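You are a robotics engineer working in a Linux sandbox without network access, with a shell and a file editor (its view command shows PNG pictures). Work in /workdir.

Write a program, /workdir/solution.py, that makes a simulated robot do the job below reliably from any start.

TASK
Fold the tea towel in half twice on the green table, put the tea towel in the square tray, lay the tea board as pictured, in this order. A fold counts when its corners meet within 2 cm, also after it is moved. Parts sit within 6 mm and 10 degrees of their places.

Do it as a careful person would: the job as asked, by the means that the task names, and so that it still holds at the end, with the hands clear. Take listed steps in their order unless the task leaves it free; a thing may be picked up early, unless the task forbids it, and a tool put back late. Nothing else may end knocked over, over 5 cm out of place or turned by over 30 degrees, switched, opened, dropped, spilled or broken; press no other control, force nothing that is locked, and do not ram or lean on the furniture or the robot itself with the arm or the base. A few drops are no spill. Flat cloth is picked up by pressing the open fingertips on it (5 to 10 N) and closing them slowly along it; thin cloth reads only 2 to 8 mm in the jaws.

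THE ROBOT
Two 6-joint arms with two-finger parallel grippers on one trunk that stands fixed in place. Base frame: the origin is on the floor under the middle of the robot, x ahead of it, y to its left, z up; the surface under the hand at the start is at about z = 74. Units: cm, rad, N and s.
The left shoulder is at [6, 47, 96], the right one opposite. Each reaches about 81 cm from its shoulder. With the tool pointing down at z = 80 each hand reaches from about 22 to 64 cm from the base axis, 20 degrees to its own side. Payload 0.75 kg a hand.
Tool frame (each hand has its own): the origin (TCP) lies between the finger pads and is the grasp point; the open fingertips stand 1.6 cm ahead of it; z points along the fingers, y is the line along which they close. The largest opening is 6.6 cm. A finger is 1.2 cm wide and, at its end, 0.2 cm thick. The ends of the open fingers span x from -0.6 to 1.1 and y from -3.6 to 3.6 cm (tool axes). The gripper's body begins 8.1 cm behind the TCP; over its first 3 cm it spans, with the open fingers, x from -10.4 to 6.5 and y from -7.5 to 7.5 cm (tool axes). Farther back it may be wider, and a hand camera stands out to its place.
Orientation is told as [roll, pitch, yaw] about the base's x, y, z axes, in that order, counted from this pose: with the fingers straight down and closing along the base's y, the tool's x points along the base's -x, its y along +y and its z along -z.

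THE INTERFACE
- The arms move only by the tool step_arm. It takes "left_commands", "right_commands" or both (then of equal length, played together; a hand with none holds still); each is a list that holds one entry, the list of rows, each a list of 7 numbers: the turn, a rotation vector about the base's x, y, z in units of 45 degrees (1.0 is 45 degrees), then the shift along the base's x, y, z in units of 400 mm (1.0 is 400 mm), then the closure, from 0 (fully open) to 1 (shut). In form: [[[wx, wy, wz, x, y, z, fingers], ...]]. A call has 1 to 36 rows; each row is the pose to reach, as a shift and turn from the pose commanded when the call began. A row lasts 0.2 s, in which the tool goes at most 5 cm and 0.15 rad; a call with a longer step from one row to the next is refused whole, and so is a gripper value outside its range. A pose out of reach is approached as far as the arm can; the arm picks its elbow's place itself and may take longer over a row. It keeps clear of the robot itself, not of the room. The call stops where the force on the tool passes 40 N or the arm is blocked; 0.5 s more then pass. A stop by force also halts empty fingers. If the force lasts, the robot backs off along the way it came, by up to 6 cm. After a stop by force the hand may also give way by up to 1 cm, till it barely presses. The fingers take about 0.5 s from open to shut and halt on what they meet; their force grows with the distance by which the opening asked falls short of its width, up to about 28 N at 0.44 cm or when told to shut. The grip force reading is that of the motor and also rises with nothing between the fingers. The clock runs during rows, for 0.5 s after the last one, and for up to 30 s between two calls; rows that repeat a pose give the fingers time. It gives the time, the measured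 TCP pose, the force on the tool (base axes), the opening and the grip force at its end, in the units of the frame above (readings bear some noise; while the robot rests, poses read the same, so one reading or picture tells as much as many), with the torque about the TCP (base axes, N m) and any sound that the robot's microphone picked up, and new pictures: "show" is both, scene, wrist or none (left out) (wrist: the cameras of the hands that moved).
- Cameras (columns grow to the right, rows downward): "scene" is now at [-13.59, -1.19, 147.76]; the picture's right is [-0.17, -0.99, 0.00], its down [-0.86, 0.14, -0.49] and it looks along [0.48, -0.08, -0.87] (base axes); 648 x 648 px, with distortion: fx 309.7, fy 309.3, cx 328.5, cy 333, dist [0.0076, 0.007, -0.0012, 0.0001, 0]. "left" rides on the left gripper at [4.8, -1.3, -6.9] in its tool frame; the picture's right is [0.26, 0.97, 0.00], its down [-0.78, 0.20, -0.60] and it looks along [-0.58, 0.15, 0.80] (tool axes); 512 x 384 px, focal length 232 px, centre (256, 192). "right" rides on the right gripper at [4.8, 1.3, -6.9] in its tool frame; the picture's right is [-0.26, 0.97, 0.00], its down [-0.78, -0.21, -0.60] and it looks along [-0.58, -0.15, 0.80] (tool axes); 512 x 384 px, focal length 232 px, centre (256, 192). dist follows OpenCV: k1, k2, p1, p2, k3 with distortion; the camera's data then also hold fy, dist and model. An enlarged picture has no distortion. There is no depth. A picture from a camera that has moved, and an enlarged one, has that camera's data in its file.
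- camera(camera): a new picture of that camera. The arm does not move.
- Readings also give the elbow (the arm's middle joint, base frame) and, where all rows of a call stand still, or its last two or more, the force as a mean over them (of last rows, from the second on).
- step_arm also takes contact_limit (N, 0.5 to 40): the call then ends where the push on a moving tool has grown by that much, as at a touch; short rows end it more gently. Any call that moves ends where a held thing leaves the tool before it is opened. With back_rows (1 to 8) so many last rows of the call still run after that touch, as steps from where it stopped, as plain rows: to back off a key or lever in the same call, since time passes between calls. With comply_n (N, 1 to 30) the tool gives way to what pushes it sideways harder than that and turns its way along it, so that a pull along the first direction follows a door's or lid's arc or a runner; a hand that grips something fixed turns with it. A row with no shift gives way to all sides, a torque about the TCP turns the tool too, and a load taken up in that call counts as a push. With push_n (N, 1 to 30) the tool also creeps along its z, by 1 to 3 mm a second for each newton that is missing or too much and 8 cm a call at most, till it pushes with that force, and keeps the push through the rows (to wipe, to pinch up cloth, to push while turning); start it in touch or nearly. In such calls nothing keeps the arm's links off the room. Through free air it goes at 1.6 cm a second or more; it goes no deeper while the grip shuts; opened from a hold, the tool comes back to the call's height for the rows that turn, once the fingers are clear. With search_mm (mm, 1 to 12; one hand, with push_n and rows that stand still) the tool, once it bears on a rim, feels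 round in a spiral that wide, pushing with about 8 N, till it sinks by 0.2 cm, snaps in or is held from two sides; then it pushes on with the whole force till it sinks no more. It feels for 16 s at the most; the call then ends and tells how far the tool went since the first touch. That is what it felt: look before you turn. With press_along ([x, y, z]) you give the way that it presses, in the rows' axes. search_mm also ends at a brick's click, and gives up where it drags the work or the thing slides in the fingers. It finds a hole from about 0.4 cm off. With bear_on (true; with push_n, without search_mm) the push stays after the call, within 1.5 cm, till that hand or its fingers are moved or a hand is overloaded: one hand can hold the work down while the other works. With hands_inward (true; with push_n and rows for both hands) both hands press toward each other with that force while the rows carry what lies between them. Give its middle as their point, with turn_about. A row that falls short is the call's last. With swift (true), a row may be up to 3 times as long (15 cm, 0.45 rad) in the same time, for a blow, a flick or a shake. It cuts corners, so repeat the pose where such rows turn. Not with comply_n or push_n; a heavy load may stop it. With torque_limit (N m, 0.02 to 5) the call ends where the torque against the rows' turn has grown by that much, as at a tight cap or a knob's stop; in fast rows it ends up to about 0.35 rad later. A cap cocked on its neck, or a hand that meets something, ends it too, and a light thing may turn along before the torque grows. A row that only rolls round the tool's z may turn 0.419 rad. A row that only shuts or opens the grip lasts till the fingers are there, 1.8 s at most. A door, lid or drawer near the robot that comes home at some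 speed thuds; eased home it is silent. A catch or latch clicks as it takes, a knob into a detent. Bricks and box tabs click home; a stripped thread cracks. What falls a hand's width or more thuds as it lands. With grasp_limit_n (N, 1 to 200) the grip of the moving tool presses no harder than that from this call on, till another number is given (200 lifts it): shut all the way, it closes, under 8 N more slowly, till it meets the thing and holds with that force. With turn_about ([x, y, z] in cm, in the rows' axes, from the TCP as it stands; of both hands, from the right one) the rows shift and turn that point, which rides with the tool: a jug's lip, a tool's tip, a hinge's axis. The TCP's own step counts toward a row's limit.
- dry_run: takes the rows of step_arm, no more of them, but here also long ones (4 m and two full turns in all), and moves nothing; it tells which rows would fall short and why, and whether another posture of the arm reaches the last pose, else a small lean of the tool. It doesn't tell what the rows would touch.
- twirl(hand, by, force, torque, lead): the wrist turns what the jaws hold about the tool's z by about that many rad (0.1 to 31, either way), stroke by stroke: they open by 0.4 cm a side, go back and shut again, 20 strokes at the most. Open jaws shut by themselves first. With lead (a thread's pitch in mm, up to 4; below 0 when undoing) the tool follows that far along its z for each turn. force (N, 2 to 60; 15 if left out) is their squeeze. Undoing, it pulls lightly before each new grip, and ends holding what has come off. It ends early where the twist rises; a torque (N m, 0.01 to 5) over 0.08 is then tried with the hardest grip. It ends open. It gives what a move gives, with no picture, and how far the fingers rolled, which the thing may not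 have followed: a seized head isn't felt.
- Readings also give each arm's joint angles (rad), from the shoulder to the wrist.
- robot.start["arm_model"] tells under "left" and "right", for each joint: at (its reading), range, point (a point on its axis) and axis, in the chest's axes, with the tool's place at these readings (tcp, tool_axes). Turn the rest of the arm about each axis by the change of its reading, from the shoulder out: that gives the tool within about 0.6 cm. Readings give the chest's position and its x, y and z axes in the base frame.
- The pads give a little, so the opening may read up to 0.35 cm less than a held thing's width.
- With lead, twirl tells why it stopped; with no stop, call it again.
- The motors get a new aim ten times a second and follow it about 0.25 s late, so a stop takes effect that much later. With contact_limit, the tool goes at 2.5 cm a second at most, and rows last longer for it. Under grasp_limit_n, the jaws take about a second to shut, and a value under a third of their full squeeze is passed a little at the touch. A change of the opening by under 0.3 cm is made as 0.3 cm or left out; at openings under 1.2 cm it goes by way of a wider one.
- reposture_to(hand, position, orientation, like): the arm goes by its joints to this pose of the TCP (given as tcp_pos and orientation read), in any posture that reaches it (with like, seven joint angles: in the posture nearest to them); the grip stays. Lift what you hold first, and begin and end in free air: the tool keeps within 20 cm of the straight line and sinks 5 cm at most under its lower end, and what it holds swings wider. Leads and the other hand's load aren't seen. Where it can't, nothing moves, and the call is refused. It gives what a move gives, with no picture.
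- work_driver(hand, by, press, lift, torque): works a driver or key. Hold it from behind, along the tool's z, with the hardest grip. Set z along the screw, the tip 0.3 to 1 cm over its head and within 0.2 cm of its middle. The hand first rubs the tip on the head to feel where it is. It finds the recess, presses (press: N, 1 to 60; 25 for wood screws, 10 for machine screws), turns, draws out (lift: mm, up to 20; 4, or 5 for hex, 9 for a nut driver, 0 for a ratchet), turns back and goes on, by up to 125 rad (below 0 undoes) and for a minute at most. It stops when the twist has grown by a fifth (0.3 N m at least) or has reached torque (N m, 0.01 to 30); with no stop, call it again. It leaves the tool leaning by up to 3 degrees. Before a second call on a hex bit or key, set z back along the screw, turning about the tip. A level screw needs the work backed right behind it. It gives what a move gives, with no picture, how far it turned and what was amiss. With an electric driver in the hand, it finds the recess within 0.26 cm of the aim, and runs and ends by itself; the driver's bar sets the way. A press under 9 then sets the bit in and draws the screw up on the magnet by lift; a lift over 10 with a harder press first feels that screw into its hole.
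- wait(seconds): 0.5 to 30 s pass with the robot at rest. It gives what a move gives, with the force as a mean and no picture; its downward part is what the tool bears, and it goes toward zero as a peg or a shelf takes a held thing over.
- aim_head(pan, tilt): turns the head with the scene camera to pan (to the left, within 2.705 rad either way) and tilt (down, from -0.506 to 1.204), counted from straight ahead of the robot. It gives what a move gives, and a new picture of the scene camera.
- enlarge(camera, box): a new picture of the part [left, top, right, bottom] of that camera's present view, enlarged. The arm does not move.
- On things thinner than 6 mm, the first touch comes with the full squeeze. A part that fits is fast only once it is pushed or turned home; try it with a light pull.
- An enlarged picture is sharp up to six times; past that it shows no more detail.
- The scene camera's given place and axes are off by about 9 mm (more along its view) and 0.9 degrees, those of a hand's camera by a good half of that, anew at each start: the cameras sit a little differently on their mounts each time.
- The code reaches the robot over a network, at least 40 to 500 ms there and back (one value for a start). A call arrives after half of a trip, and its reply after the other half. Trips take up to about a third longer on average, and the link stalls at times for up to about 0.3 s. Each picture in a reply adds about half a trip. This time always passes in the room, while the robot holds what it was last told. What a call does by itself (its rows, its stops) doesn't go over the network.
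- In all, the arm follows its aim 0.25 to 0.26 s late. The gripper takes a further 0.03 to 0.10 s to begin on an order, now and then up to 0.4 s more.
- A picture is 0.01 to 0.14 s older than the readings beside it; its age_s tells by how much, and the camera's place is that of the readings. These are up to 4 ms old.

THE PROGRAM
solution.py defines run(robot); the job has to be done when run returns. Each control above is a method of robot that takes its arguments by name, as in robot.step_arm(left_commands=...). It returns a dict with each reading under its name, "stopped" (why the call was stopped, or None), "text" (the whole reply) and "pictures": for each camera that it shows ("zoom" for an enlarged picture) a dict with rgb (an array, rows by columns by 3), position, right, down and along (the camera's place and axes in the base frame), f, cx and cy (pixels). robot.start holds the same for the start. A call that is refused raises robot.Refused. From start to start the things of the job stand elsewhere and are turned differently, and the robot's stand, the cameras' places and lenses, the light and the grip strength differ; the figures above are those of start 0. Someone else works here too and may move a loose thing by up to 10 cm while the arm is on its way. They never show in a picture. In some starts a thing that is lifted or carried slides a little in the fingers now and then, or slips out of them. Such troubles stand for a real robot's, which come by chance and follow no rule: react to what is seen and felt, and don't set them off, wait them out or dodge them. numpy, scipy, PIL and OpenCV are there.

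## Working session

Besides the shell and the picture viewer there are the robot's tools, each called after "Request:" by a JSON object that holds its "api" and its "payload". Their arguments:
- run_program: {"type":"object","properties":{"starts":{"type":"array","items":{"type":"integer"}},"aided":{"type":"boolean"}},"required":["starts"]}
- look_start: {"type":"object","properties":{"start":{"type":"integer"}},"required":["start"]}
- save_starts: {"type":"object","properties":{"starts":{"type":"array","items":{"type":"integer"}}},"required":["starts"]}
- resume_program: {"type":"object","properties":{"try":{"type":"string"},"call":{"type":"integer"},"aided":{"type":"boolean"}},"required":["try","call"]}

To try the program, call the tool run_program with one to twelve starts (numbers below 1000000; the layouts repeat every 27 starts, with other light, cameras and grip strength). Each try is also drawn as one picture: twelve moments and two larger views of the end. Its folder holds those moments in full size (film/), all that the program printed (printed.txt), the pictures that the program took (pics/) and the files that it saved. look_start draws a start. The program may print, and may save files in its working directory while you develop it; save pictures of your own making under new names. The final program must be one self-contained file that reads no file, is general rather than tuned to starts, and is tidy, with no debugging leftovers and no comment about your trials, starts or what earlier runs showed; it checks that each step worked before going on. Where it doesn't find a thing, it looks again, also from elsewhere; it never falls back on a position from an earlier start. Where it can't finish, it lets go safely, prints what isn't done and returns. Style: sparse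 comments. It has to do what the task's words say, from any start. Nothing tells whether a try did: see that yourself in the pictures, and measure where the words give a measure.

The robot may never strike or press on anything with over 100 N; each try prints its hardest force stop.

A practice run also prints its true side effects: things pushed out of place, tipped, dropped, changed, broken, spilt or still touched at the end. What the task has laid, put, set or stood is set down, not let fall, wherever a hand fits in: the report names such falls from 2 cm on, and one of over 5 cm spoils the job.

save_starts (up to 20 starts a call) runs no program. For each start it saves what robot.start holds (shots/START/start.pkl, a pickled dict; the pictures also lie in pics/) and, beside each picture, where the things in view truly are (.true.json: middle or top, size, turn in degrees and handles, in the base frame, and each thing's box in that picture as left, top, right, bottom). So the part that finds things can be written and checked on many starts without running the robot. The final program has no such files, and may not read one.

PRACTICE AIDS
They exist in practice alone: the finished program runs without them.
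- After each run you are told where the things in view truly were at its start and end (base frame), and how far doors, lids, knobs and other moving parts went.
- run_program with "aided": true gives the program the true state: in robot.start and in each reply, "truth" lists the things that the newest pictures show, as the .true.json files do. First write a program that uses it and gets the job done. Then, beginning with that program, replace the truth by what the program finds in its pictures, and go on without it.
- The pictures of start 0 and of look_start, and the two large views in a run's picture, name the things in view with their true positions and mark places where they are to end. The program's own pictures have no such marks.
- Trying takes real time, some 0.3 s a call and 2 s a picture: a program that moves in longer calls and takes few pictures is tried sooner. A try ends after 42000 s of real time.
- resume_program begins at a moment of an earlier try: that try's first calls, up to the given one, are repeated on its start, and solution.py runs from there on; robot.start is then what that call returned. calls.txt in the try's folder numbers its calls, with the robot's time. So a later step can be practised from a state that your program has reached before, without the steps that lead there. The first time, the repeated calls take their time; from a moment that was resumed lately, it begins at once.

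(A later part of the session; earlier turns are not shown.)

```bash
cd /workdir && sed -n 335,660p src/h_folder.py
```

```text
    # ------------------------------------------------------------ spreading

    def fetch(self, cloth):
        """Press on the crumpled towel and slide it to where both hands reach all round it."""
        goal = np.array([self.place[0] + 1, np.clip(0, self.place[1] - 5, self.place[1] + 5)])
        ways = [(cost + self.effort([{hand: replace(grip, xy=goal).pose()}]), hand, grip) for hand in HANDS
                for cost, grip in self.grips_at(hand, cloth.middle, bearing(hand, cloth.middle), (0.0, -0.3, 0.3))[:4]]
        cost, hand, grip = min(ways, key=lambda way: way[0], default=(np.inf,) * 3)
        if cost == np.inf or norm(goal - cloth.middle) < 4:
            return False
        self.hover({hand: grip}, JAW)
        if self.press({hand: grip}, 3.0):
            self.rig.go(hand, at(goal - cloth.middle, 0.0) + self.rig.position(hand), speed=1.0, push_n=3.0, **PRESSING)
        self.leave([hand])
        return True

    def trail(self, hand):
        """Let the towel hang from one hand and draw it out across the folding place."""
        yaw = bearing(hand, self.place)
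        strokes = []
        for nearer, direction in product((0, 4, 8), heading(np.arange(0.4, 6.3, np.pi / 4))):
            middle = self.place + [-nearer / 2, SIDE[hand] * nearer]
            stroke = [{hand: holding(hand, middle + along * direction, height, yaw)}
                      for along, height in ((-12, 38), (-12, 38), (-9, 29), (-1, 19), (7, 9), (11, 4), (11, 1.5))]
            strokes.append((self.effort(stroke) + 0.5 * nearer, stroke))
        if self.follow([{hand: holding(hand, blend(self.tips(hand)[:2], self.place, 0.5), 37, yaw)}], speed=3):
            self.follow(cheapest(strokes)[1], speed=2.2)
        self.release([hand])

    def spread_by_one(self, cloth, attempt):
        """Draw the towel out by a corner, or by what looks most like one."""
        ways = []
        for index, bend, match in cloth.tips:
            xy = cloth.outline[index] + (4.5 if match > 0.9 else 2.5) * left_of(cloth.tangents[index])
            for hand in HANDS:
                for cost, grip in self.grips_at(hand, xy, bearing(hand, xy), (0.0, -0.6, 0.6))[:1]:
                    ways.append((0.1 * cost - match - 0.1 * bend - 0.3 * (match > 0.9), hand, grip))
        if not ways:
            raise Trouble("the towel is out of reach")
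        _, hand, grip = sorted(ways, key=lambda way: way[0])[attempt % 3 % len(ways)]
        if self.pinch({hand: grip}, 3.6):
            above = holding(hand, blend(grip.xy, cloth.middle, 0.6), 18, grip.yaw, grip.lean)
            self.follow([{hand: grip.pose(4)}, {hand: above}], speed=2.5)
        self.put_down()

    def hanging(self, ahead, height, span, tilt=0.0):
        """Both hands holding the towel across the folding place, some way ahead of its middle."""
        return {hand: holding(hand, self.place + [ahead, side * span / 2], height, -side * np.pi / 2,
                              [tilt, -side * inward_lean(span)]) for hand, side in SIDE.items()}

    def lifting(self, grips, middle):
        """From the pinches up to where the towel hangs free, across the folding place."""
        centre = (grips["left"].xy + grips["right"].xy) / 2
        chord = grips["left"].xy - grips["right"].xy
        span, spin = norm(chord) - 0.6, wrap(np.pi / 2 - angle_of(chord))
        steps = [poses(grips, 3)]
        for xy, height, part in ((blend(centre, middle, 0.3), 10, 0.05), (blend(centre, middle, 0.7), 18, 0.2),
                                 (blend(middle, self.place, 0.2), 24, 0.4), (blend(middle, self.place, 0.5), 28, 0.6),
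                                 (blend(middle, self.place, 0.8), 30, 0.8), (self.place, 30, 1.0)):
            across = heading(angle_of(chord) + part * spin)
            steps.append({})
            for hand, side in SIDE.items():
                grip = grips[hand]
                yaw = grip.yaw + part * (spin + wrap(-side * np.pi / 2 - spin - grip.yaw))
                lean = blend(grip.lean, -side * inward_lean(span) * across, min(1, 2 * part))
                steps[-1][hand] = holding(hand, xy + side * span / 2 * across, height, yaw, lean)
        return steps

    def raised(self, step):
        """A step with each hand lifted a little where it would touch something."""
        rises = np.arange(0, 3.6, 0.5)
        return {hand: (position + next((rise for rise in rises if self.room.spare(position + rise * UP, axes, 3.0) > 0.3), 0) * UP, axes)
                for hand, (position, axes) in step.items()}

    def laying(self, span, sense):
        """The cost and the poses of a stroke that lays the hanging towel down, as long as the hands reach.

        Coming down, the hands point onward and go back a little, so that the hem does not get under the towel.
        """
        drop = TOWEL - INSET - 1.7
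        parts = np.array([0, 0, 0.04, 0.17, 0.35, 0.58, 0.78, 0.9, 1.03, 1.02, 0.96])
        heights = (drop + 5, drop + 5, drop + 2.8, drop, drop - 3.7, drop - 8.2, 10.5, 7.5, 4.2, 2.2, 0.9)
        tilts = sense * np.array([0, 0, 0, 0, 0, 0.15, 0.35, 0.55, 0.7, 0.65, 0.1])
        edge = self.edge - self.place[0]
        ends = sense * np.array([-17, 9.3])
        best = np.inf, None
        for shift, share in product((0, 1.5, 3, 4.5, 7, 10), (1.0, 0.5)):
            first, last = np.maximum(ends - shift, np.minimum(ends, edge + (0.5 if sense > 0 else 8.5)))
            level = [self.hanging(ahead, height, span, tilt)
                     for ahead, height, tilt in zip(blend(first, last, parts), heights, share * tilts)]
            steps = list(map(self.raised, level))
            cost = self.effort(steps, 3.0) + 0.2 * shift + 0.6 * (np.ptp(ends) - abs(last - first)) + 3 * (1 - share)
            cost += 0.6 * sum(steps[-1][hand][0][2] - level[-1][hand][0][2] for hand in HANDS)
            best = (cost, steps) if cost < best[0] else best
            if best[0] < 0.2 * shift + 1.5:
                break
        return best

    def plan_spreading(self, cloth, flip=False, crosswise=0.0):
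        """The best way to lift the towel with both hands: the grips, the sense of the stroke, whether it is taut."""
        @cache
        def ways(hand, index, sector):
            xy = cloth.outline[index] + INSET * left_of(cloth.tangents[index])
            return self.grips_at(hand, xy, sector * 0.05, (0.0, -0.25, 0.25, -0.5, 0.5))[:16]

        strokes = {sense: self.laying(18.0, sense)[0] + 2.5 * (sense < 0) for sense in (1, -1)}
        best, plan = -np.inf, None
        for worth, first, second, taut in islice(cloth.pairs(crosswise), 120):
            if worth < best + 2:
                break
            along = angle_of(cloth.outline[second] - cloth.outline[first])
            yaws = along + np.clip(wrap(angle_of(cloth.tangents[[first, second]]) - along), -0.5, 0.5) + [0, np.pi]
            for side, hands in ((1, HANDS[::-1]), (-1, HANDS)):
                if side * np.sin(along) < -0.35:
                    continue
                sense = -side if flip else side
                choices = {hand: ways(hand, index, round(yaw / 0.05)) for hand, index, yaw in zip(hands, (first, second), yaws)}
                for cost, grips in islice(together(**choices), 3):
                    cost += self.effort(self.lifting(grips, cloth.middle), 0.5) + strokes[sense] - min(strokes.values())
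                    if worth - cost > best:
                        best, plan = worth - cost, (grips, sense, taut)
        return plan

    def span(self):
        return norm(self.tips("left") - self.tips("right"))

    def stretch(self):
        """Draw the hands apart till the cloth between them holds them back."""
        span = self.span()
        while span < 23 and all(map(self.holds, HANDS)):
            before = span
            stopped = not self.follow([self.hanging(0, 30, span + 2)], rows=3)
            span = self.span()
            if stopped or span < before + 1.0:
                return span - 1.0
        return span

    def spread_by_two(self, cloth, grips, sense, taut):
        """Lift the towel with both hands and lay it down in one stroke that smooths it."""
        if self.pinch(grips, 3.4) and self.lift(self.lifting(grips, cloth.middle)):
            _, stroke = self.laying(self.span() if taut else self.stretch(), sense)
            if stroke and all(map(self.holds, HANDS)) and self.follow(stroke, speed=2.2):
                return self.unpinch(3.0 * sense * AHEAD)
        return self.put_down()

    def touches(self, hand, xy, floor=TABLE):
        """The ways to press a fingertip on a point with their costs, the best first."""
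        return self.grips_at(hand, xy, bearing(hand, xy), (0.0, -0.4, 0.4, -0.8, 0.8), floor=floor)

    def slide(self, grips, shifts):
        """Press fingertips on the cloth and slide each through its shifts."""
        rig = self.rig
        self.hover(grips, 0.8)
        if self.press(grips, 3.0):
            ways = {hand: rig.position(hand) + at(np.atleast_2d(shifts[hand]), 0.0) for hand in grips}
            speed = np.clip(max(np.abs(shift).max() for shift in shifts.values()) / 10, 0.5, 1.2)
            rig.move({hand: [(point, None, None) for point in way] for hand, way in ways.items()},
                     speed=speed, push_n=3.0, **PRESSING)
        self.leave(list(grips))

    def smooth(self, cloth, tried):
        """Pull the ends of a side apart that lie too near to each other; tells whether there is such a side."""
        ends = cloth.ends.copy()
        ends[cloth.ears] = cloth.corners[cloth.ears]
        points = ends + (2.2 + 2 * np.isin(range(4), cloth.ears))[:, None] * unit(cloth.middle - ends)
        touches = [{hand: self.touches(hand, point)[:12] for hand in HANDS} for point in points]
        plans = []
        for first, second in permutations(range(4), 2):
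            slack = TOWEL - min(norm(ends[first] - ends[second]), norm(cloth.corners[first] - cloth.corners[second]) + 0.2)
            outward, side = unit(points[first] - points[second]), frozenset((first, second))
            if (first - second) % 2 == 0 or not 1.25 + 0.25 * bool(cloth.ears) < slack < tried.get(side, np.inf) - 0.3:
                continue
            for cost, grips in islice(together(touches[first]["left"], touches[second]["right"], 4.0), int(outward[1] > -0.5)):
                shifts = {hand: sense * (slack / 2 + 1.3) * outward for hand, sense in SIDE.items()}
                plans.append((0.3 * cost - slack, side, slack, grips, shifts))
            for hand in HANDS if slack > 1.5 else ():
                for cost, grip in touches[first][hand][:1]:
                    plans.append((6 + 0.3 * cost - 0.5 * (outward @ AHEAD), side, slack, {hand: grip}, {hand: min(slack + 1, 6) * outward}))
        for _, side, slack, grips, shifts in sorted(plans, key=lambda plan: plan[0]):
            if self.effort([{hand: replace(grip, xy=grip.xy + 0.6 * shifts[hand]).pose() for hand, grip in grips.items()}], 0.8) < np.inf:
                tried[side] = slack
                self.slide(grips, shifts)
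                return True
        return False

    def rub(self, cloth, ear):
        """Roll out a corner that is turned over on top, while the other hand holds the towel down."""
        corner = cloth.corners[ear]
        outward, lack = unit(corner - cloth.middle), norm(cloth.outline - corner).min()
        shift = (2 * lack + 1) * outward
        plans = []
        for hand, turned in product(HANDS, (0.0, -0.3, 0.3)):
            start, pin = corner - (2 * lack - 0.3) * outward, corner - 25 * heading(angle_of(outward) + turned)
            ways = {hand: [(cost + self.effort([{hand: replace(grip, xy=start + 0.7 * shift).pose()}], 0.8), grip)
                           for cost, grip in self.touches(hand, start)[:25]], other(hand): self.touches(other(hand), pin)[:12]}
            plans += [(cost + 3 * abs(turned), hand, grips) for cost, grips in islice(together(**ways, gap=4.0), 1) if cost < np.inf]
        for _, hand, grips in sorted(plans, key=lambda plan: plan[0])[:1]:
            self.slide(grips, {hand: shift, other(hand): np.zeros(2)})
        return bool(plans)

    def cure(self, cloth, tried):
        """Do something against the flaws of the open towel; tells whether anything was left to try."""
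        if "shift" not in tried and self.free[MAP.index(cloth.outline)].min() < 0.9 and self.shift(cloth.corners, self.place, 3.0):
            tried["shift"] = 0
            return True
        if self.smooth(cloth, tried):
            return True
        for ear in cloth.ears:
            if ear not in tried and "comb" not in tried:
                tried[ear] = 0
                if self.rub(cloth, ear):
                    return True
        if "comb" in tried or not self.comb(cloth):
            return False
        tried.clear()
        tried["comb"] = 0
        return True

    def drag(self, points, shifts):
        """Slide the whole towel by a point for each hand; tells whether the hands reach that."""
        def reachable(hand, point, way):
            ways = [(cost + self.effort([{hand: replace(grip, xy=point + shift).pose()} for shift in way], 0.8), grip)
                    for cost, grip in self.touches(hand, point)[:25]]
            return [way for way in ways if way[0] < np.inf]

        for _, grips in islice(together(*map(reachable, HANDS, points, shifts)), 1):
            self.slide(grips, dict(zip(HANDS, shifts)))
            return True
        return False

    def swivel(self, cloth, sense):
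        """Give the towel a quarter turn on the spot."""
        for share in (0.72, 0.6, 0.5):
            arms = share * (cloth.corners[[3, 1] if sense > 0 else [0, 2]] - cloth.middle)
            angles = angle_of(arms)[:, None] + sense * np.linspace(0, np.pi / 2, 6)[1:]
            if self.drag(cloth.middle + arms, norm(arms)[:, None, None] * heading(angles) - arms[:, None]):
                return True
        return False

    def comb(self, cloth):
        """Slide a hem out over the table's edge and back: the edge turns out a corner that is tucked under."""
        if not cloth.ears or min(cloth.ears) > 1 and not self.swivel(cloth, 1 if 3 in cloth.ears else -1):
            return False
        if min(cloth.ears) > 1:
            cloth = self.prepare()
        near, far = cloth.corners[:2], cloth.corners[:1:-1]
        way = min(max(x + 3.8 - self.scene.front_edge(y) for x, y in near[[k for k in cloth.ears if k < 2] or [0, 1]]), 16)
        sides = [blend(near, near[::-1], 0.15), blend(far, far[::-1], 0.15)]
        if any(self.drag(blend(*sides, part), [[-way * AHEAD]] * 2) for part in (0.25, 0.35, 0.45)):
            cloth = self.prepare()
            far = cloth.outline[[np.argmax(cloth.outline @ [1, side]) for side in (1, -1)]]
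            self.drag(far + 5 * unit(cloth.middle - far), [[(self.place[0] + 9.7 - far[:, 0].mean() + 3.5) * AHEAD]] * 2)
        return True

    def lies_flat(self, cloth, leniency):
        if cloth.area < 0.9 * TOWEL ** 2 or cloth.ears and leniency < 2:
            return False
        _, stray, lack = cloth.flaws(TOWEL, TOWEL)
        slack = TOWEL - sum(norm(points - np.roll(points, 1, 0)) for points in (cloth.ends, cloth.corners)) / 2
        return slack.max() < 1.3 * leniency and stray < 1.2 * leniency and lack < 1.3 * leniency

    def retrieve(self, cloth):
        """Take the towel back out of the tray."""
        ways = [way for part in (0.0, 0.25, 0.5) for point in blend(cloth.middle, cloth.corners, part)
                for way in self.grips_at("left", point, bearing("left", point), (0.0, -0.3, 0.3, -0.6, 0.6), floor=TRAY_FLOOR)[:1]]
        if not ways:
            raise Trouble("the towel is out of reach")
        grip = cheapest(ways)[1]
        if self.pinch({"left": grip}, 3.6):
            self.lift([{"left": grip.pose(3)}, *({"left": holding("left", blend(grip.xy, self.place, part), height, grip.yaw, grip.lean)}
                                                 for part, height in ((0.0, 18), (0.15, 35)))])
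        self.put_down()

    def spread(self):
        cloth = self.prepare()
        for _ in range(3):
            if within(self.scene.tray, TRAY_SIZE, cloth.middle):
                self.retrieve(cloth)
                cloth = self.prepare()
        if cloth.area < 0.6 * TOWEL ** 2 and self.fetch(cloth):
            cloth = self.prepare()
        for attempt in range(20):
            if self.time_used() > 1:
                break
            tried = {}
            for _ in range(7):
                if self.lies_flat(cloth, 1 + 0.06 * attempt) or not cloth.is_open or not self.cure(cloth, tried):
                    break
                cloth = self.prepare()
            if self.lies_flat(cloth, 1.35 + 0.06 * attempt):
                return cloth
            plan = self.plan_spreading(cloth, bool(cloth.ears) and "comb" in tried, 8.0 * np.clip(attempt - 1, 0, 2))
            if plan:
                self.spread_by_two(cloth, *plan)
            else:
                self.spread_by_one(cloth, attempt)
            cloth = self.prepare()
        raise Trouble("the towel could not be folded neatly in good time")

    def iron(self, cloth, diagonal, least, beyond):
        """Stretch a diagonal of the flat towel if it is slack by some amount; gives the towel as it then lies."""
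        slack = TOWEL * np.sqrt(2) - norm(np.subtract(*cloth.ends[diagonal]))
        for part, inset in product((0.0, 0.2, 0.35), (3, 5, 7)) if slack > least else ():
            pair = np.vstack([cloth.ends[:2], blend(cloth.ends[2:], cloth.ends[1::-1], part)])[diagonal]
            outward = unit(pair - pair[::-1])
            if self.drag(pair - inset * outward, (slack / 2 + beyond) * outward[:, None]):
                return self.prepare()
        return cloth

    # ------------------------------------------------------------ folding

    def halving(self, grips, span, strip, far, bow, tilt):
        """Lift the towel by its middle line, turn that till one hand is ahead and lay both halves down to its left."""
        near, left = other(far), left_of(heading(strip[2]))
        centre, chord = (grips[near].xy + grips[far].xy) / 2, grips[far].xy - grips[near].xy

        def step(xy, height, part, back=0.0):
            yaw = blend(angle_of(chord), strip[2], part)
            return {hand: holding(hand, xy + SIDE[hand] * SIDE[far] * span / 2 * heading(yaw), height, yaw,
                                  blend(grips[hand].lean, bow * (hand == near) * heading(yaw), part) + back * left)
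                    for hand in HANDS}

        lift = [step(centre, height, 0) for height in (3, 10, 16.5)]
        lift += [step(blend(centre, strip[:2] + 14.5 * left, part), 16.5, part) for part in (*np.linspace(0.1, 1, 10), 1, 1)]
        stroke = ((13, 14.5, 0), (3.5, 10.2, 0.2), (-1, 6.4, 0.6), (-5, 3, 1), (-6.1, 1.0, 1))
        return lift, [step(strip[:2] + y * left, height, 1, share * tilt) for y, height, share in stroke]
```

```bash
cd /workdir && sed -n 660,1000p src/h_folder.py; cat src/i_main.py; cat exp/r24.py
```

```text
        return lift, [step(strip[:2] + y * left, height, 1, share * tilt) for y, height, share in stroke]

    def plan_halving(self, cloth, far):
        """The cost, the grips and the way of the first fold; the strip comes to lie at its place if there is room."""
        middles, across = cloth.middle_line()
        ways = {hand: self.grips_at(hand, middle + 1.9 * SIDE[hand] * across + (0.25 - 0.15 * SIDE[far]) * left_of(across),
                                    angle_of(-SIDE[far] * across), (0.0, -0.15, 0.15)) for hand, middle in zip(HANDS, middles)}
        strips = []
        for shift, slant in product(Grid((-1.5, -7.5), (6.5, 5), 1.5).xy.reshape(-1, 2), (0.0, -0.25, -0.5)):
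            strip, off = np.append(self.strip + shift, slant), norm(shift) - 10 * slant
            swept = np.append(on_board(strip, np.array([0, 3.0])), slant)
            strips.append((self.crowding(swept, (TOWEL, 20)) + min(off, 2 + 0.15 * off), strip))
        best = np.inf, None, None
        for cost, grips in islice(together(**ways), 1):
            for extra, strip in sorted(strips, key=lambda way: way[0]):
                for bow, tilt in product((0.4, 0.15, 0.0), (0.6, 0.2)) if cost + extra < best[0] else ():
                    lift, lay = self.halving(grips, TOWEL - 3.5, strip, far, bow, tilt)
                    upright = sum(0.6 - min(axes[:2, 2] @ left_of(heading(strip[2])), 0.6) for _, axes in lay[-1].values())
                    effort = self.effort(lift + lay, 3.0, 2.0) + 0.4 - bow + 1.5 * upright
                    best = cheapest([best, (cost + extra + effort, grips, (strip, far, bow, tilt))])
        return best

    def fold_once(self, cloth):
        """Fold the flat towel in half, or only slide it nearer if the hands cannot do that where it lies."""
        cost, grips, way = self.plan_halving(cloth, "right")
        if cost > 16:
            cost, grips, way = cheapest([(cost, grips, way), self.plan_halving(cloth, "left")])
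        if cost == np.inf:
            return self.shift(cloth.corners, np.array([max(self.edge + TOWEL / 2 + 2, self.place[0] - 4), self.place[1]]))
        if self.pinch(grips, 3.6):
            lift, lay = self.halving(grips, self.span() + 0.6, *way)
            if self.lift(lift) and self.follow(lay, speed=1.8):
                return self.release(HANDS, 3.0, -1.3 * left_of(heading(way[0][2])))
        return self.put_down()

    def scoop(self, hand, grip, depths, aside=np.zeros(2)):
        """The cost and the lean of a grip in which a finger lies under the border at some depths; it may enter aside."""
        best = np.inf, grip
        for pitch, cost in SCOOP_PITCHES.items():
            if cost < best[0]:
                leant = replace(grip, pitch=pitch)
                steps = [{hand: leant.moved((depth < 0) * aside).scooping(hand, depth, SCOOP_JAWS).pose()} for depth in depths]
                best = cheapest([best, (cost + self.effort(steps, SCOOP_JAWS, twist=TWIST), leant)])
        return best

    def enter(self, arches, depths):
        """Slide a finger along the table into the mouth of each arch; tells whether nothing was in the way."""
        rig = self.rig
        outside = {hand: arch.scooping(hand, OUTSIDE, SCOOP_JAWS) for hand, arch in arches.items()}
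        inside = {hand: arch.scooping(hand, depths[hand], SCOOP_JAWS) for hand, arch in arches.items()}
        self.hover(outside, SCOOP_JAWS)
        if not self.press_true(outside, 3.0):
            return False
        rig.move({hand: [(at(grip.pose()[0], rig.position(hand)[2]), None, None)] for hand, grip in inside.items()},
                 rows=7, push_n=2.0, **PRESSING)
        return self.follow([poses(inside, 0.3)], rows=2)

    def clamp(self, arches, depth, least, most=0.7):
        """Close the upper fingers on the lower ones; gives where they hold, if what they hold has the right thickness."""
        rig = self.rig
        rig.move({hand: [(*arch.scooping(hand, depth, 0.0).pose(0.4), 0.0)] for hand, arch in arches.items()}, rows=8, grasp_limit_n=200)
        if all(least < rig.opening(hand) < most for hand in arches):
            return {hand: (rig.position(hand) + TIP * rig.axes(hand)[:, 2])[:2] for hand in arches}
        return None

    def hold_border(self, entry, least):
        """Clamp the open border, deeper if a layer is missed and less deep if the hem has rolled; gives the depth."""
        depth = FIRST_DEPTHS["left"]
        for most in (0.32, 0.32, 0.42):
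            if self.clamp({"left": entry}, depth, least, most):
                return depth
            before, depth = depth, depth + (0.5 if self.rig.opening("left") <= least else -0.5)
            self.rig.move({"left": [(*entry.scooping("left", way, SCOOP_JAWS).pose(0.3), SCOOP_JAWS) for way in (before, depth)]}, rows=4)
        return None

    def withdraw(self, hands, width, lowest):
        """Raise the upper fingers, let the lower ones sink toward a height, and draw both back out of the cloth."""
        rig, ways = self.rig, {}
        for hand in hands:
            position, axes = rig.pose(hand)
            sink = np.clip(position[2] + TIP * axes[2, 2] - lowest, 0, 0.8)
            opened = position + (width - rig.opening(hand)) / 2 * np.sign(axes[2, 1]) * axes[:, 1] - sink * UP
            ways[hand] = [(opened + at(-back * unit(axes[:2, 2]), rise), axes, width) for back, rise in ((0, 0), (2, 0.3), (4, 1.8))]
        rig.move({hand: way[:1] for hand, way in ways.items()}, rows=4)
        rig.move({hand: way[1:] for hand, way in ways.items()}, rows=3)
        self.leave(hands)

    def fit_turn(self, hand, grip, corners):
        """The cost and the steps of turning the end over, each changed as little as reach and room allow."""
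        costs, steps = np.full(len(TURN), np.inf), TURN.copy()
        for extra, dodge in DODGES:
            poor = np.flatnonzero(costs > extra + 0.3)
            for k, pose in zip(poor, turning(hand, grip, grip.xy, corners, TURN[poor] + dodge) if len(poor) else ()):
                cost = extra + self.effort([{hand: pose}], 1.0, twist=TWIST)
                if cost < costs[k]:
                    costs[k], steps[k] = cost, TURN[k] + dodge
        return costs.max(), steps

    def pages(self, hand, corners):
        """A hand's ways to do its part in the second fold, with their costs."""
        side = SIDE[hand]
        near, far = corners[[0, 3] if hand == "left" else [1, 2]]
        inward = side * left_of(unit(near - far))
        middle, end = (xy + RIDGE_INSET * inward for xy in ((near + far) / 2, near + FLAP * unit(far - near) + HIDDEN[hand] * inward))
        ending = np.inf, None, None
        for skew in (0.04, 0.2, 0.35, 0.5):
            cost, grip = self.scoop(hand, Grip(end, angle_of(inward) - side * skew), [DEPTH + 0.2])
            if cost + 5 * skew < ending[0]:
                turn_cost, steps = self.fit_turn(hand, grip, corners)
                ending = cheapest([ending, (cost + 5 * skew + turn_cost, grip, steps)])
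        ways = []
        for skew in (0.0, 0.15, 0.3) if ending[0] < np.inf else ():
            cost, entry = self.scoop(hand, Grip(middle, angle_of(inward) + side * skew), [OUTSIDE, DEPTH + 0.2])
            for gather in (replace(entry, pitch=pitch) for pitch in (0.5, 0.57, 0.65, 0.73, 0.81, 0.9)):
                ways.append((ending[0] + cost + 6 * skew + 2 * abs(gather.pitch - 0.7) + self.effort([{hand: gather.pose()}], JAW, twist=TWIST),
                             Page(gather, entry, *ending[1:])))
        return [way for way in ways if way[0] < np.inf]

    def plan_turning(self, corners):
        """The cost of the second fold and each hand's part in it."""
        pairs = ((a + b, {"left": one, "right": two}) for (a, one), (b, two) in product(*(self.pages(hand, corners) for hand in HANDS)))
        for cost, pages in sorted(pairs, key=lambda pair: pair[0]):
            if hand_gap(poses({hand: page.gather for hand, page in pages.items()})) > 1.5:
                left, right = (page.sweep(hand, corners) for hand, page in pages.items())
                if all(hand_gap(dict(zip(HANDS, pair))) > 1.0 for pair in (*zip(left, right), (left[2], right[3]))):
                    return cost, pages
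        return np.inf, None

    def shift(self, corners, middle, least=0.9):
        """Slide the towel, kept taut, till it lies straight with its middle at a place; tells whether it was moved."""
        centre, along = corners.mean(0), corners[2:].mean(0) - corners[:2].mean(0)
        if norm(middle - centre) + abs(along[1]) / 2 < least:
            return False

        def shifts(points, stretch):
            ends = points + stretch * unit(points)
            return np.stack([part * (middle - centre) + ends @ rz(part * angle_of(along))[:2, :2] - points for part in (0.15, 0.55, 1)], 1)

        long, size = norm(along) > 0.75 * TOWEL, norm(np.array([along, corners[0] - corners[1]])) / 2
        holds = product((size[0] - 3, 8.5), (np.pi, 2.85, 0, 2.35, 1.55)) if long else product((4, 5.3), (2.35, 1.55, np.pi))
        for share, (arm, angle) in product((1, 0), holds):
            chord = heading(angle_of(along) + angle)
            points = np.outer([arm, -arm], chord)
            lead = share * (size[1] - 5) * unit(shifts(points, 0)[:, -1])
            points += lead - long * np.outer(lead @ chord, chord)
            if np.all(np.abs(points @ rz(angle_of(along))[:2, :2]) < size - 1.2) and self.drag(centre + points, shifts(points, 0.8 * long)):
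                return True
        return False

    def take_end(self, pages, corners, least):
        """Get a finger under both layers on each side and clamp the near end; gives where the hands hold, and its corners.

        One hand holds the towel while the finger of the other runs along under its border.
        """
        arches = self.gather({hand: page.gather for hand, page in pages.items()}, 4.9)
        if not (arches and self.follow([poses(arches, 3.5)], rows=3)):
            return None
        entries = {hand: replace(page.entry, xy=arches[hand].xy) for hand, page in pages.items()}
        depths = dict(FIRST_DEPTHS, left=self.enter(entries, FIRST_DEPTHS) and self.hold_border(entries["left"], least))
        if not depths["left"]:
            return None
        starts, ahead = {}, lengthwise(corners)
        for hand, side, thickness in (("right", [1, 2], 0.16), ("left", [0, 3], least)):
            cloth, outward = self.look(corners), SIDE[hand] * left_of(ahead)
            drift = (cloth.beyond(blend(*corners[side], 0.19), outward, 0.0) * outward
                     - cloth.beyond(corners[:2].mean(0), -ahead, -SHRINK) * ahead)
            end = pages[hand].end.moved(drift - SHRINK * ahead)
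            self.rig.go(hand, *entries[hand].scooping(hand, depths[hand], SCOOP_JAWS).pose(0.3), SCOOP_JAWS, rows=4)
            self.rig.go(hand, *end.scooping(hand, DEPTH, SCOOP_JAWS).pose(0.3), speed=0.8, spin=0.06)
            held = self.clamp({hand: end}, DEPTH, thickness)
            if not held:
                return None
            starts.update(held)
        return starts, corners + np.outer([1, 1, 0, 0], drift)

    def fold_again(self, cloth, attempt):
        """Lay the near end on the far one, or only slide the towel to its place if that makes it much easier."""
        corners = np.array([*cloth.end(-1), *cloth.end(1)[::-1]])
        cost, pages = self.plan_turning(corners)
        if cost > self.plan_turning(folded(self.strip, TOWEL))[0] + 3 * attempt and self.shift(corners, self.strip) or not pages:
            return None
        taken = self.take_end(pages, corners, 0.205 if attempt < 3 else 0.185)
        if taken:
            starts, corners = taken
            cloth, ahead = self.look(corners), lengthwise(corners)
            near, far = cloth.beyond(corners[:2].mean(0), -ahead), cloth.beyond(corners[2:].mean(0), ahead)
            aside = np.median([0.0, *(side * cloth.beyond(blend(*corners[border], 0.15), side * left_of(ahead)) - 0.2
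                                      for side, border in ((1, [3, 0]), (-1, [2, 1])))])
            if abs(near) < 1.8 and abs(far) < 2.2 and abs(aside) < 1.2:
                corners += np.outer([-near, -near, far, far], ahead) + np.outer([0, 0, aside, aside], left_of(ahead))
                ways = (turning(hand, page.end, starts[hand], corners, page.steps) for hand, page in pages.items())
                *steps, last = (dict(zip(HANDS, pair)) for pair in zip(*ways))
                if not (self.follow(steps, speed=1.8, spin=0.11) and self.follow([last], rows=4)):
                    return self.put_down()
        return self.withdraw(HANDS, 2.4, TABLE + 1.5)

    # ------------------------------------------------------------ into the tray

    def carrying(self, grip, start, middle, spin, aside, stroke):
        """Lift the folded towel with its corners uppermost, turn it and draw it out in the tray."""
        def step(xy, height, yaw):
            pitches = np.arange(min(0.5 + 0.05 * height, 0.75), min(0.5 + 0.1 * height, 1.35), 0.05)
            ways = [clamping(xy, height, yaw, pitch, np.interp(height, [3, 10], [0, 0.5]) - SCOOP_ROLL) for pitch in pitches]
            return {"left": min(ways, key=lambda pose: max(strain("left", *pose, TWIST), 0.5))}

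        trailing = heading(angle_of(middle - start) + spin + aside)
        end = self.scene.tray[:2] - rz(spin)[:2, :2] @ (middle - start) + rz(grip.yaw + spin)[:2, :2] @ [1.5, -0.8]
        lift = [step(blend(start, middle, part), height, grip.yaw) for part, height in ((0.1, 3), (0.7, 10), (1.0, 21))]
        way = (stroke, stroke, stroke, 0.68 * stroke, 0.45 * stroke, 0.21 * stroke, 1.4, 0)
        heights = (21, 21, 16, 12, 8.8, 5.3, 3.0, 1.5)
        return lift, [step(end + back * trailing, height, grip.yaw + spin) for back, height in zip(way, heights)]

    def plan_taking(self, corners):
        """The cost of taking the folded towel next to its corners, the left hand's grip and that of the right, which helps."""
        across = unit(corners[2] - corners[3])
        xy, aside = corners[3] + RIDGE_INSET * across - TRAY_FLAP * left_of(across), -TRAY_RUN * left_of(across)
        scoops = ((5 * skew, self.scoop("left", Grip(xy, angle_of(across) + skew), [OUTSIDE, TRAY_DEPTH], aside)) for skew in (0.0, 0.15, 0.3))
        cost, grip = cheapest((extra + cost, grip) for extra, (cost, grip) in scoops)
        helpers = self.grips_at("right", xy + aside + 2.4 * heading(grip.yaw), angle_of(-across), (0.0, -0.15, 0.15), PITCHES[4:8])
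        return (cost + helpers[0][0], grip, helpers[0][1]) if helpers and cost < np.inf else (np.inf, None, None)

    def plan_carrying(self, grip, corners):
        """The cost and the way of laying the folded towel in the tray."""
        across = unit(corners[2] - corners[3])
        middle = corners[3] + TOWEL / 4 * across - 6.7 * left_of(across)
        plans = []
        for spin, aside, stroke in product(np.arange(-0.3, 1.55, 0.12), (0.0, -0.3, 0.3), (18, 15, 12)):
            way = middle, spin, aside, stroke
            lift, lay = self.carrying(grip, grip.inside("left", TRAY_DEPTH), *way)
            fit = 1.5 * np.sin(2 * (angle_of(across) + spin - 0.15 - self.scene.tray[2])) ** 4 + 2 * abs(aside) + 0.2 * (18 - stroke) + 0.3 * abs(spin)
            plans.append((fit + self.effort(lift + lay, 1.4, twist=TWIST), way))
        return cheapest(plans)

    def to_tray(self, cloth, attempt):
        """While the right hand holds an arch up, the left one takes all four layers; it lays them in the tray."""
        left, right = cloth.end(1)
        corners = np.array([*cloth.corners[:2], right, left])
        cost, grip, helper = self.plan_taking(corners)
        if cost > self.plan_taking(folded(self.square, TOWEL / 2))[0] + 2 * attempt and self.shift(corners, self.square) or not helper:
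            return None
        cost, way = self.plan_carrying(grip, corners)
        if cost == np.inf:
            return self.porter.clear(np.where(grown(within(self.scene.tray, TRAY_SIZE, MAP.xy), 12 / MAP.step), 2, self.headroom))
        arch = self.gather({"right": helper}, 4.6)
        if not arch:
            return self.leave(["right"])
        ahead = left_of(unit(right - left))
        entry = grip.moved(((arch["right"].xy - helper.xy) @ ahead - TRAY_RUN) * ahead)
        inside = (self.enter({"left": entry}, {"left": TRAY_DEPTH - 0.4})
                  and self.follow([{"left": grip.scooping("left", TRAY_DEPTH, SCOOP_JAWS).pose(0.3)}], rows=4))
        self.follow([poses(arch, 4)], rows=3)
        start = inside and self.clamp({"left": grip}, TRAY_DEPTH, FOUR_LAYERS)
        if start:
            self.rig.park(["right"])
            lift, lay = self.carrying(grip, start["left"], *way)
        if not (start and self.follow(lift[:1], speed=1.5) and self.rig.opening("left") > FOUR_LAYERS):
            return self.withdraw(["left"], SCOOP_JAWS, TRAY_FLOOR + 0.5)
        if not (self.follow(lift[1:] + lay[:2], speed=2.2, spin=0.09) and self.follow(lay[2:], speed=1.8)):
            return self.put_down()
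        position, axes = self.rig.pose("left")
        self.withdraw(["left"], SCOOP_JAWS, TRAY_FLOOR + 0.5)
        return self.flatten((position + TIP * axes[:, 2])[:2], unit(axes[:2, 2]))

    def flatten(self, crest, inward):
        """Press out the arch that the finger has left in the border, toward the corners."""
        points = crest + 0.8 * left_of(inward) + np.outer([-0.5, 1.0], inward)
        for _, grip in [way for point in points for way in self.touches("left", point, TRAY_FLOOR)][:1]:
            self.slide({"left": grip}, {"left": left_of(inward)})

    # ------------------------------------------------------------ all in turn

    def stage(self, cloth, leniency):
        """How far the towel is: 1 folded once, 2 folded twice, 3 in the tray; 0 if it is not folded neatly."""
        try:
            sides, stray, lack = cloth.flaws(TOWEL / 2, TOWEL / 2)
        except Trouble:
            return 0
        stowed = within(self.scene.tray, TRAY_SIZE - 13, cloth.middle)
        if stray > (1.3 + 0.55 * stowed) * leniency or lack > 1.6 * leniency or cloth.evenness() < 0.55 / leniency:
            return 0
        if np.abs(sides - [0, TOWEL / 2, 0, TOWEL / 2]).max() < 1.6:
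            return 1
        if sides.max() < (1.45 + 0.25 * stowed) * leniency and np.abs(sides).sum() < 3.6 * leniency:
            return 2 + stowed
        return 0

    def fold_and_stow(self):
        """Do one step after the other, look after each, and begin anew where the folds are not neat."""
        while True:
            cloth = self.iron(self.spread(), [0, 2], 0.9, 0.4)
            self.fold_once(self.iron(cloth, [3, 1], -1.0, 1.0))
            attempts = {1: 0, 2: 0}
            while max(attempts.values()) < 6:
                cloth = self.prepare()
                stage = self.stage(cloth, 1 + 0.4 * self.time_used() ** 3)
                if stage == 3:
                    return
                if not stage:
                    break
                attempts[stage] += 1
                (self.fold_again if stage == 1 else self.to_tray)(cloth, attempts[stage])


# ---------------------------------------------------------------- the job

HEAD_AIMS = ((-0.08, 0.87), (-0.2, 0.92), (0.03, 0.8))


def look_round(rig):
    """Calibrate on the tea board and map the table; where that fails, again with the head turned otherwise."""
    for pan, tilt in HEAD_AIMS:
        rig.park()
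        rig.aim_head(pan, tilt)
        try:
            panorama = rig.raw_panorama()
            return Scene(rig, calibrate(rig, panorama), rig.calibrated("scene", panorama))
        except Trouble as trouble:
            failure = trouble
    raise failure


def give_up(rig):
    """Lower whatever a hand still grips till it touches, and let go."""
    for hand in HANDS:
        if rig.closure[hand] == 1:
            rig.go(hand, at(rig.position(hand), TABLE + 2.5), contact_limit=15)
            rig.go(hand, opening=min(JAW, rig.opening(hand) + 2), rows=3)


def run(robot):
    rig = Rig(robot)
    undone = ["fold the towel twice and put it in the tray", "lay the tea board"]
    try:
        scene = look_round(rig)
        porter = Porter(rig, scene)
        for step in (Folder(rig, scene, porter).fold_and_stow, porter.lay_board):
            step()
            undone.pop(0)
    except (Trouble, robot.Refused) as trouble:
        print(f"Not done: {'; '.join(undone)} ({trouble}).")
        give_up(rig)
    rig.park()
CAP=[720,600]
def run(robot): whole(robot,560,2,board_until=0)
```

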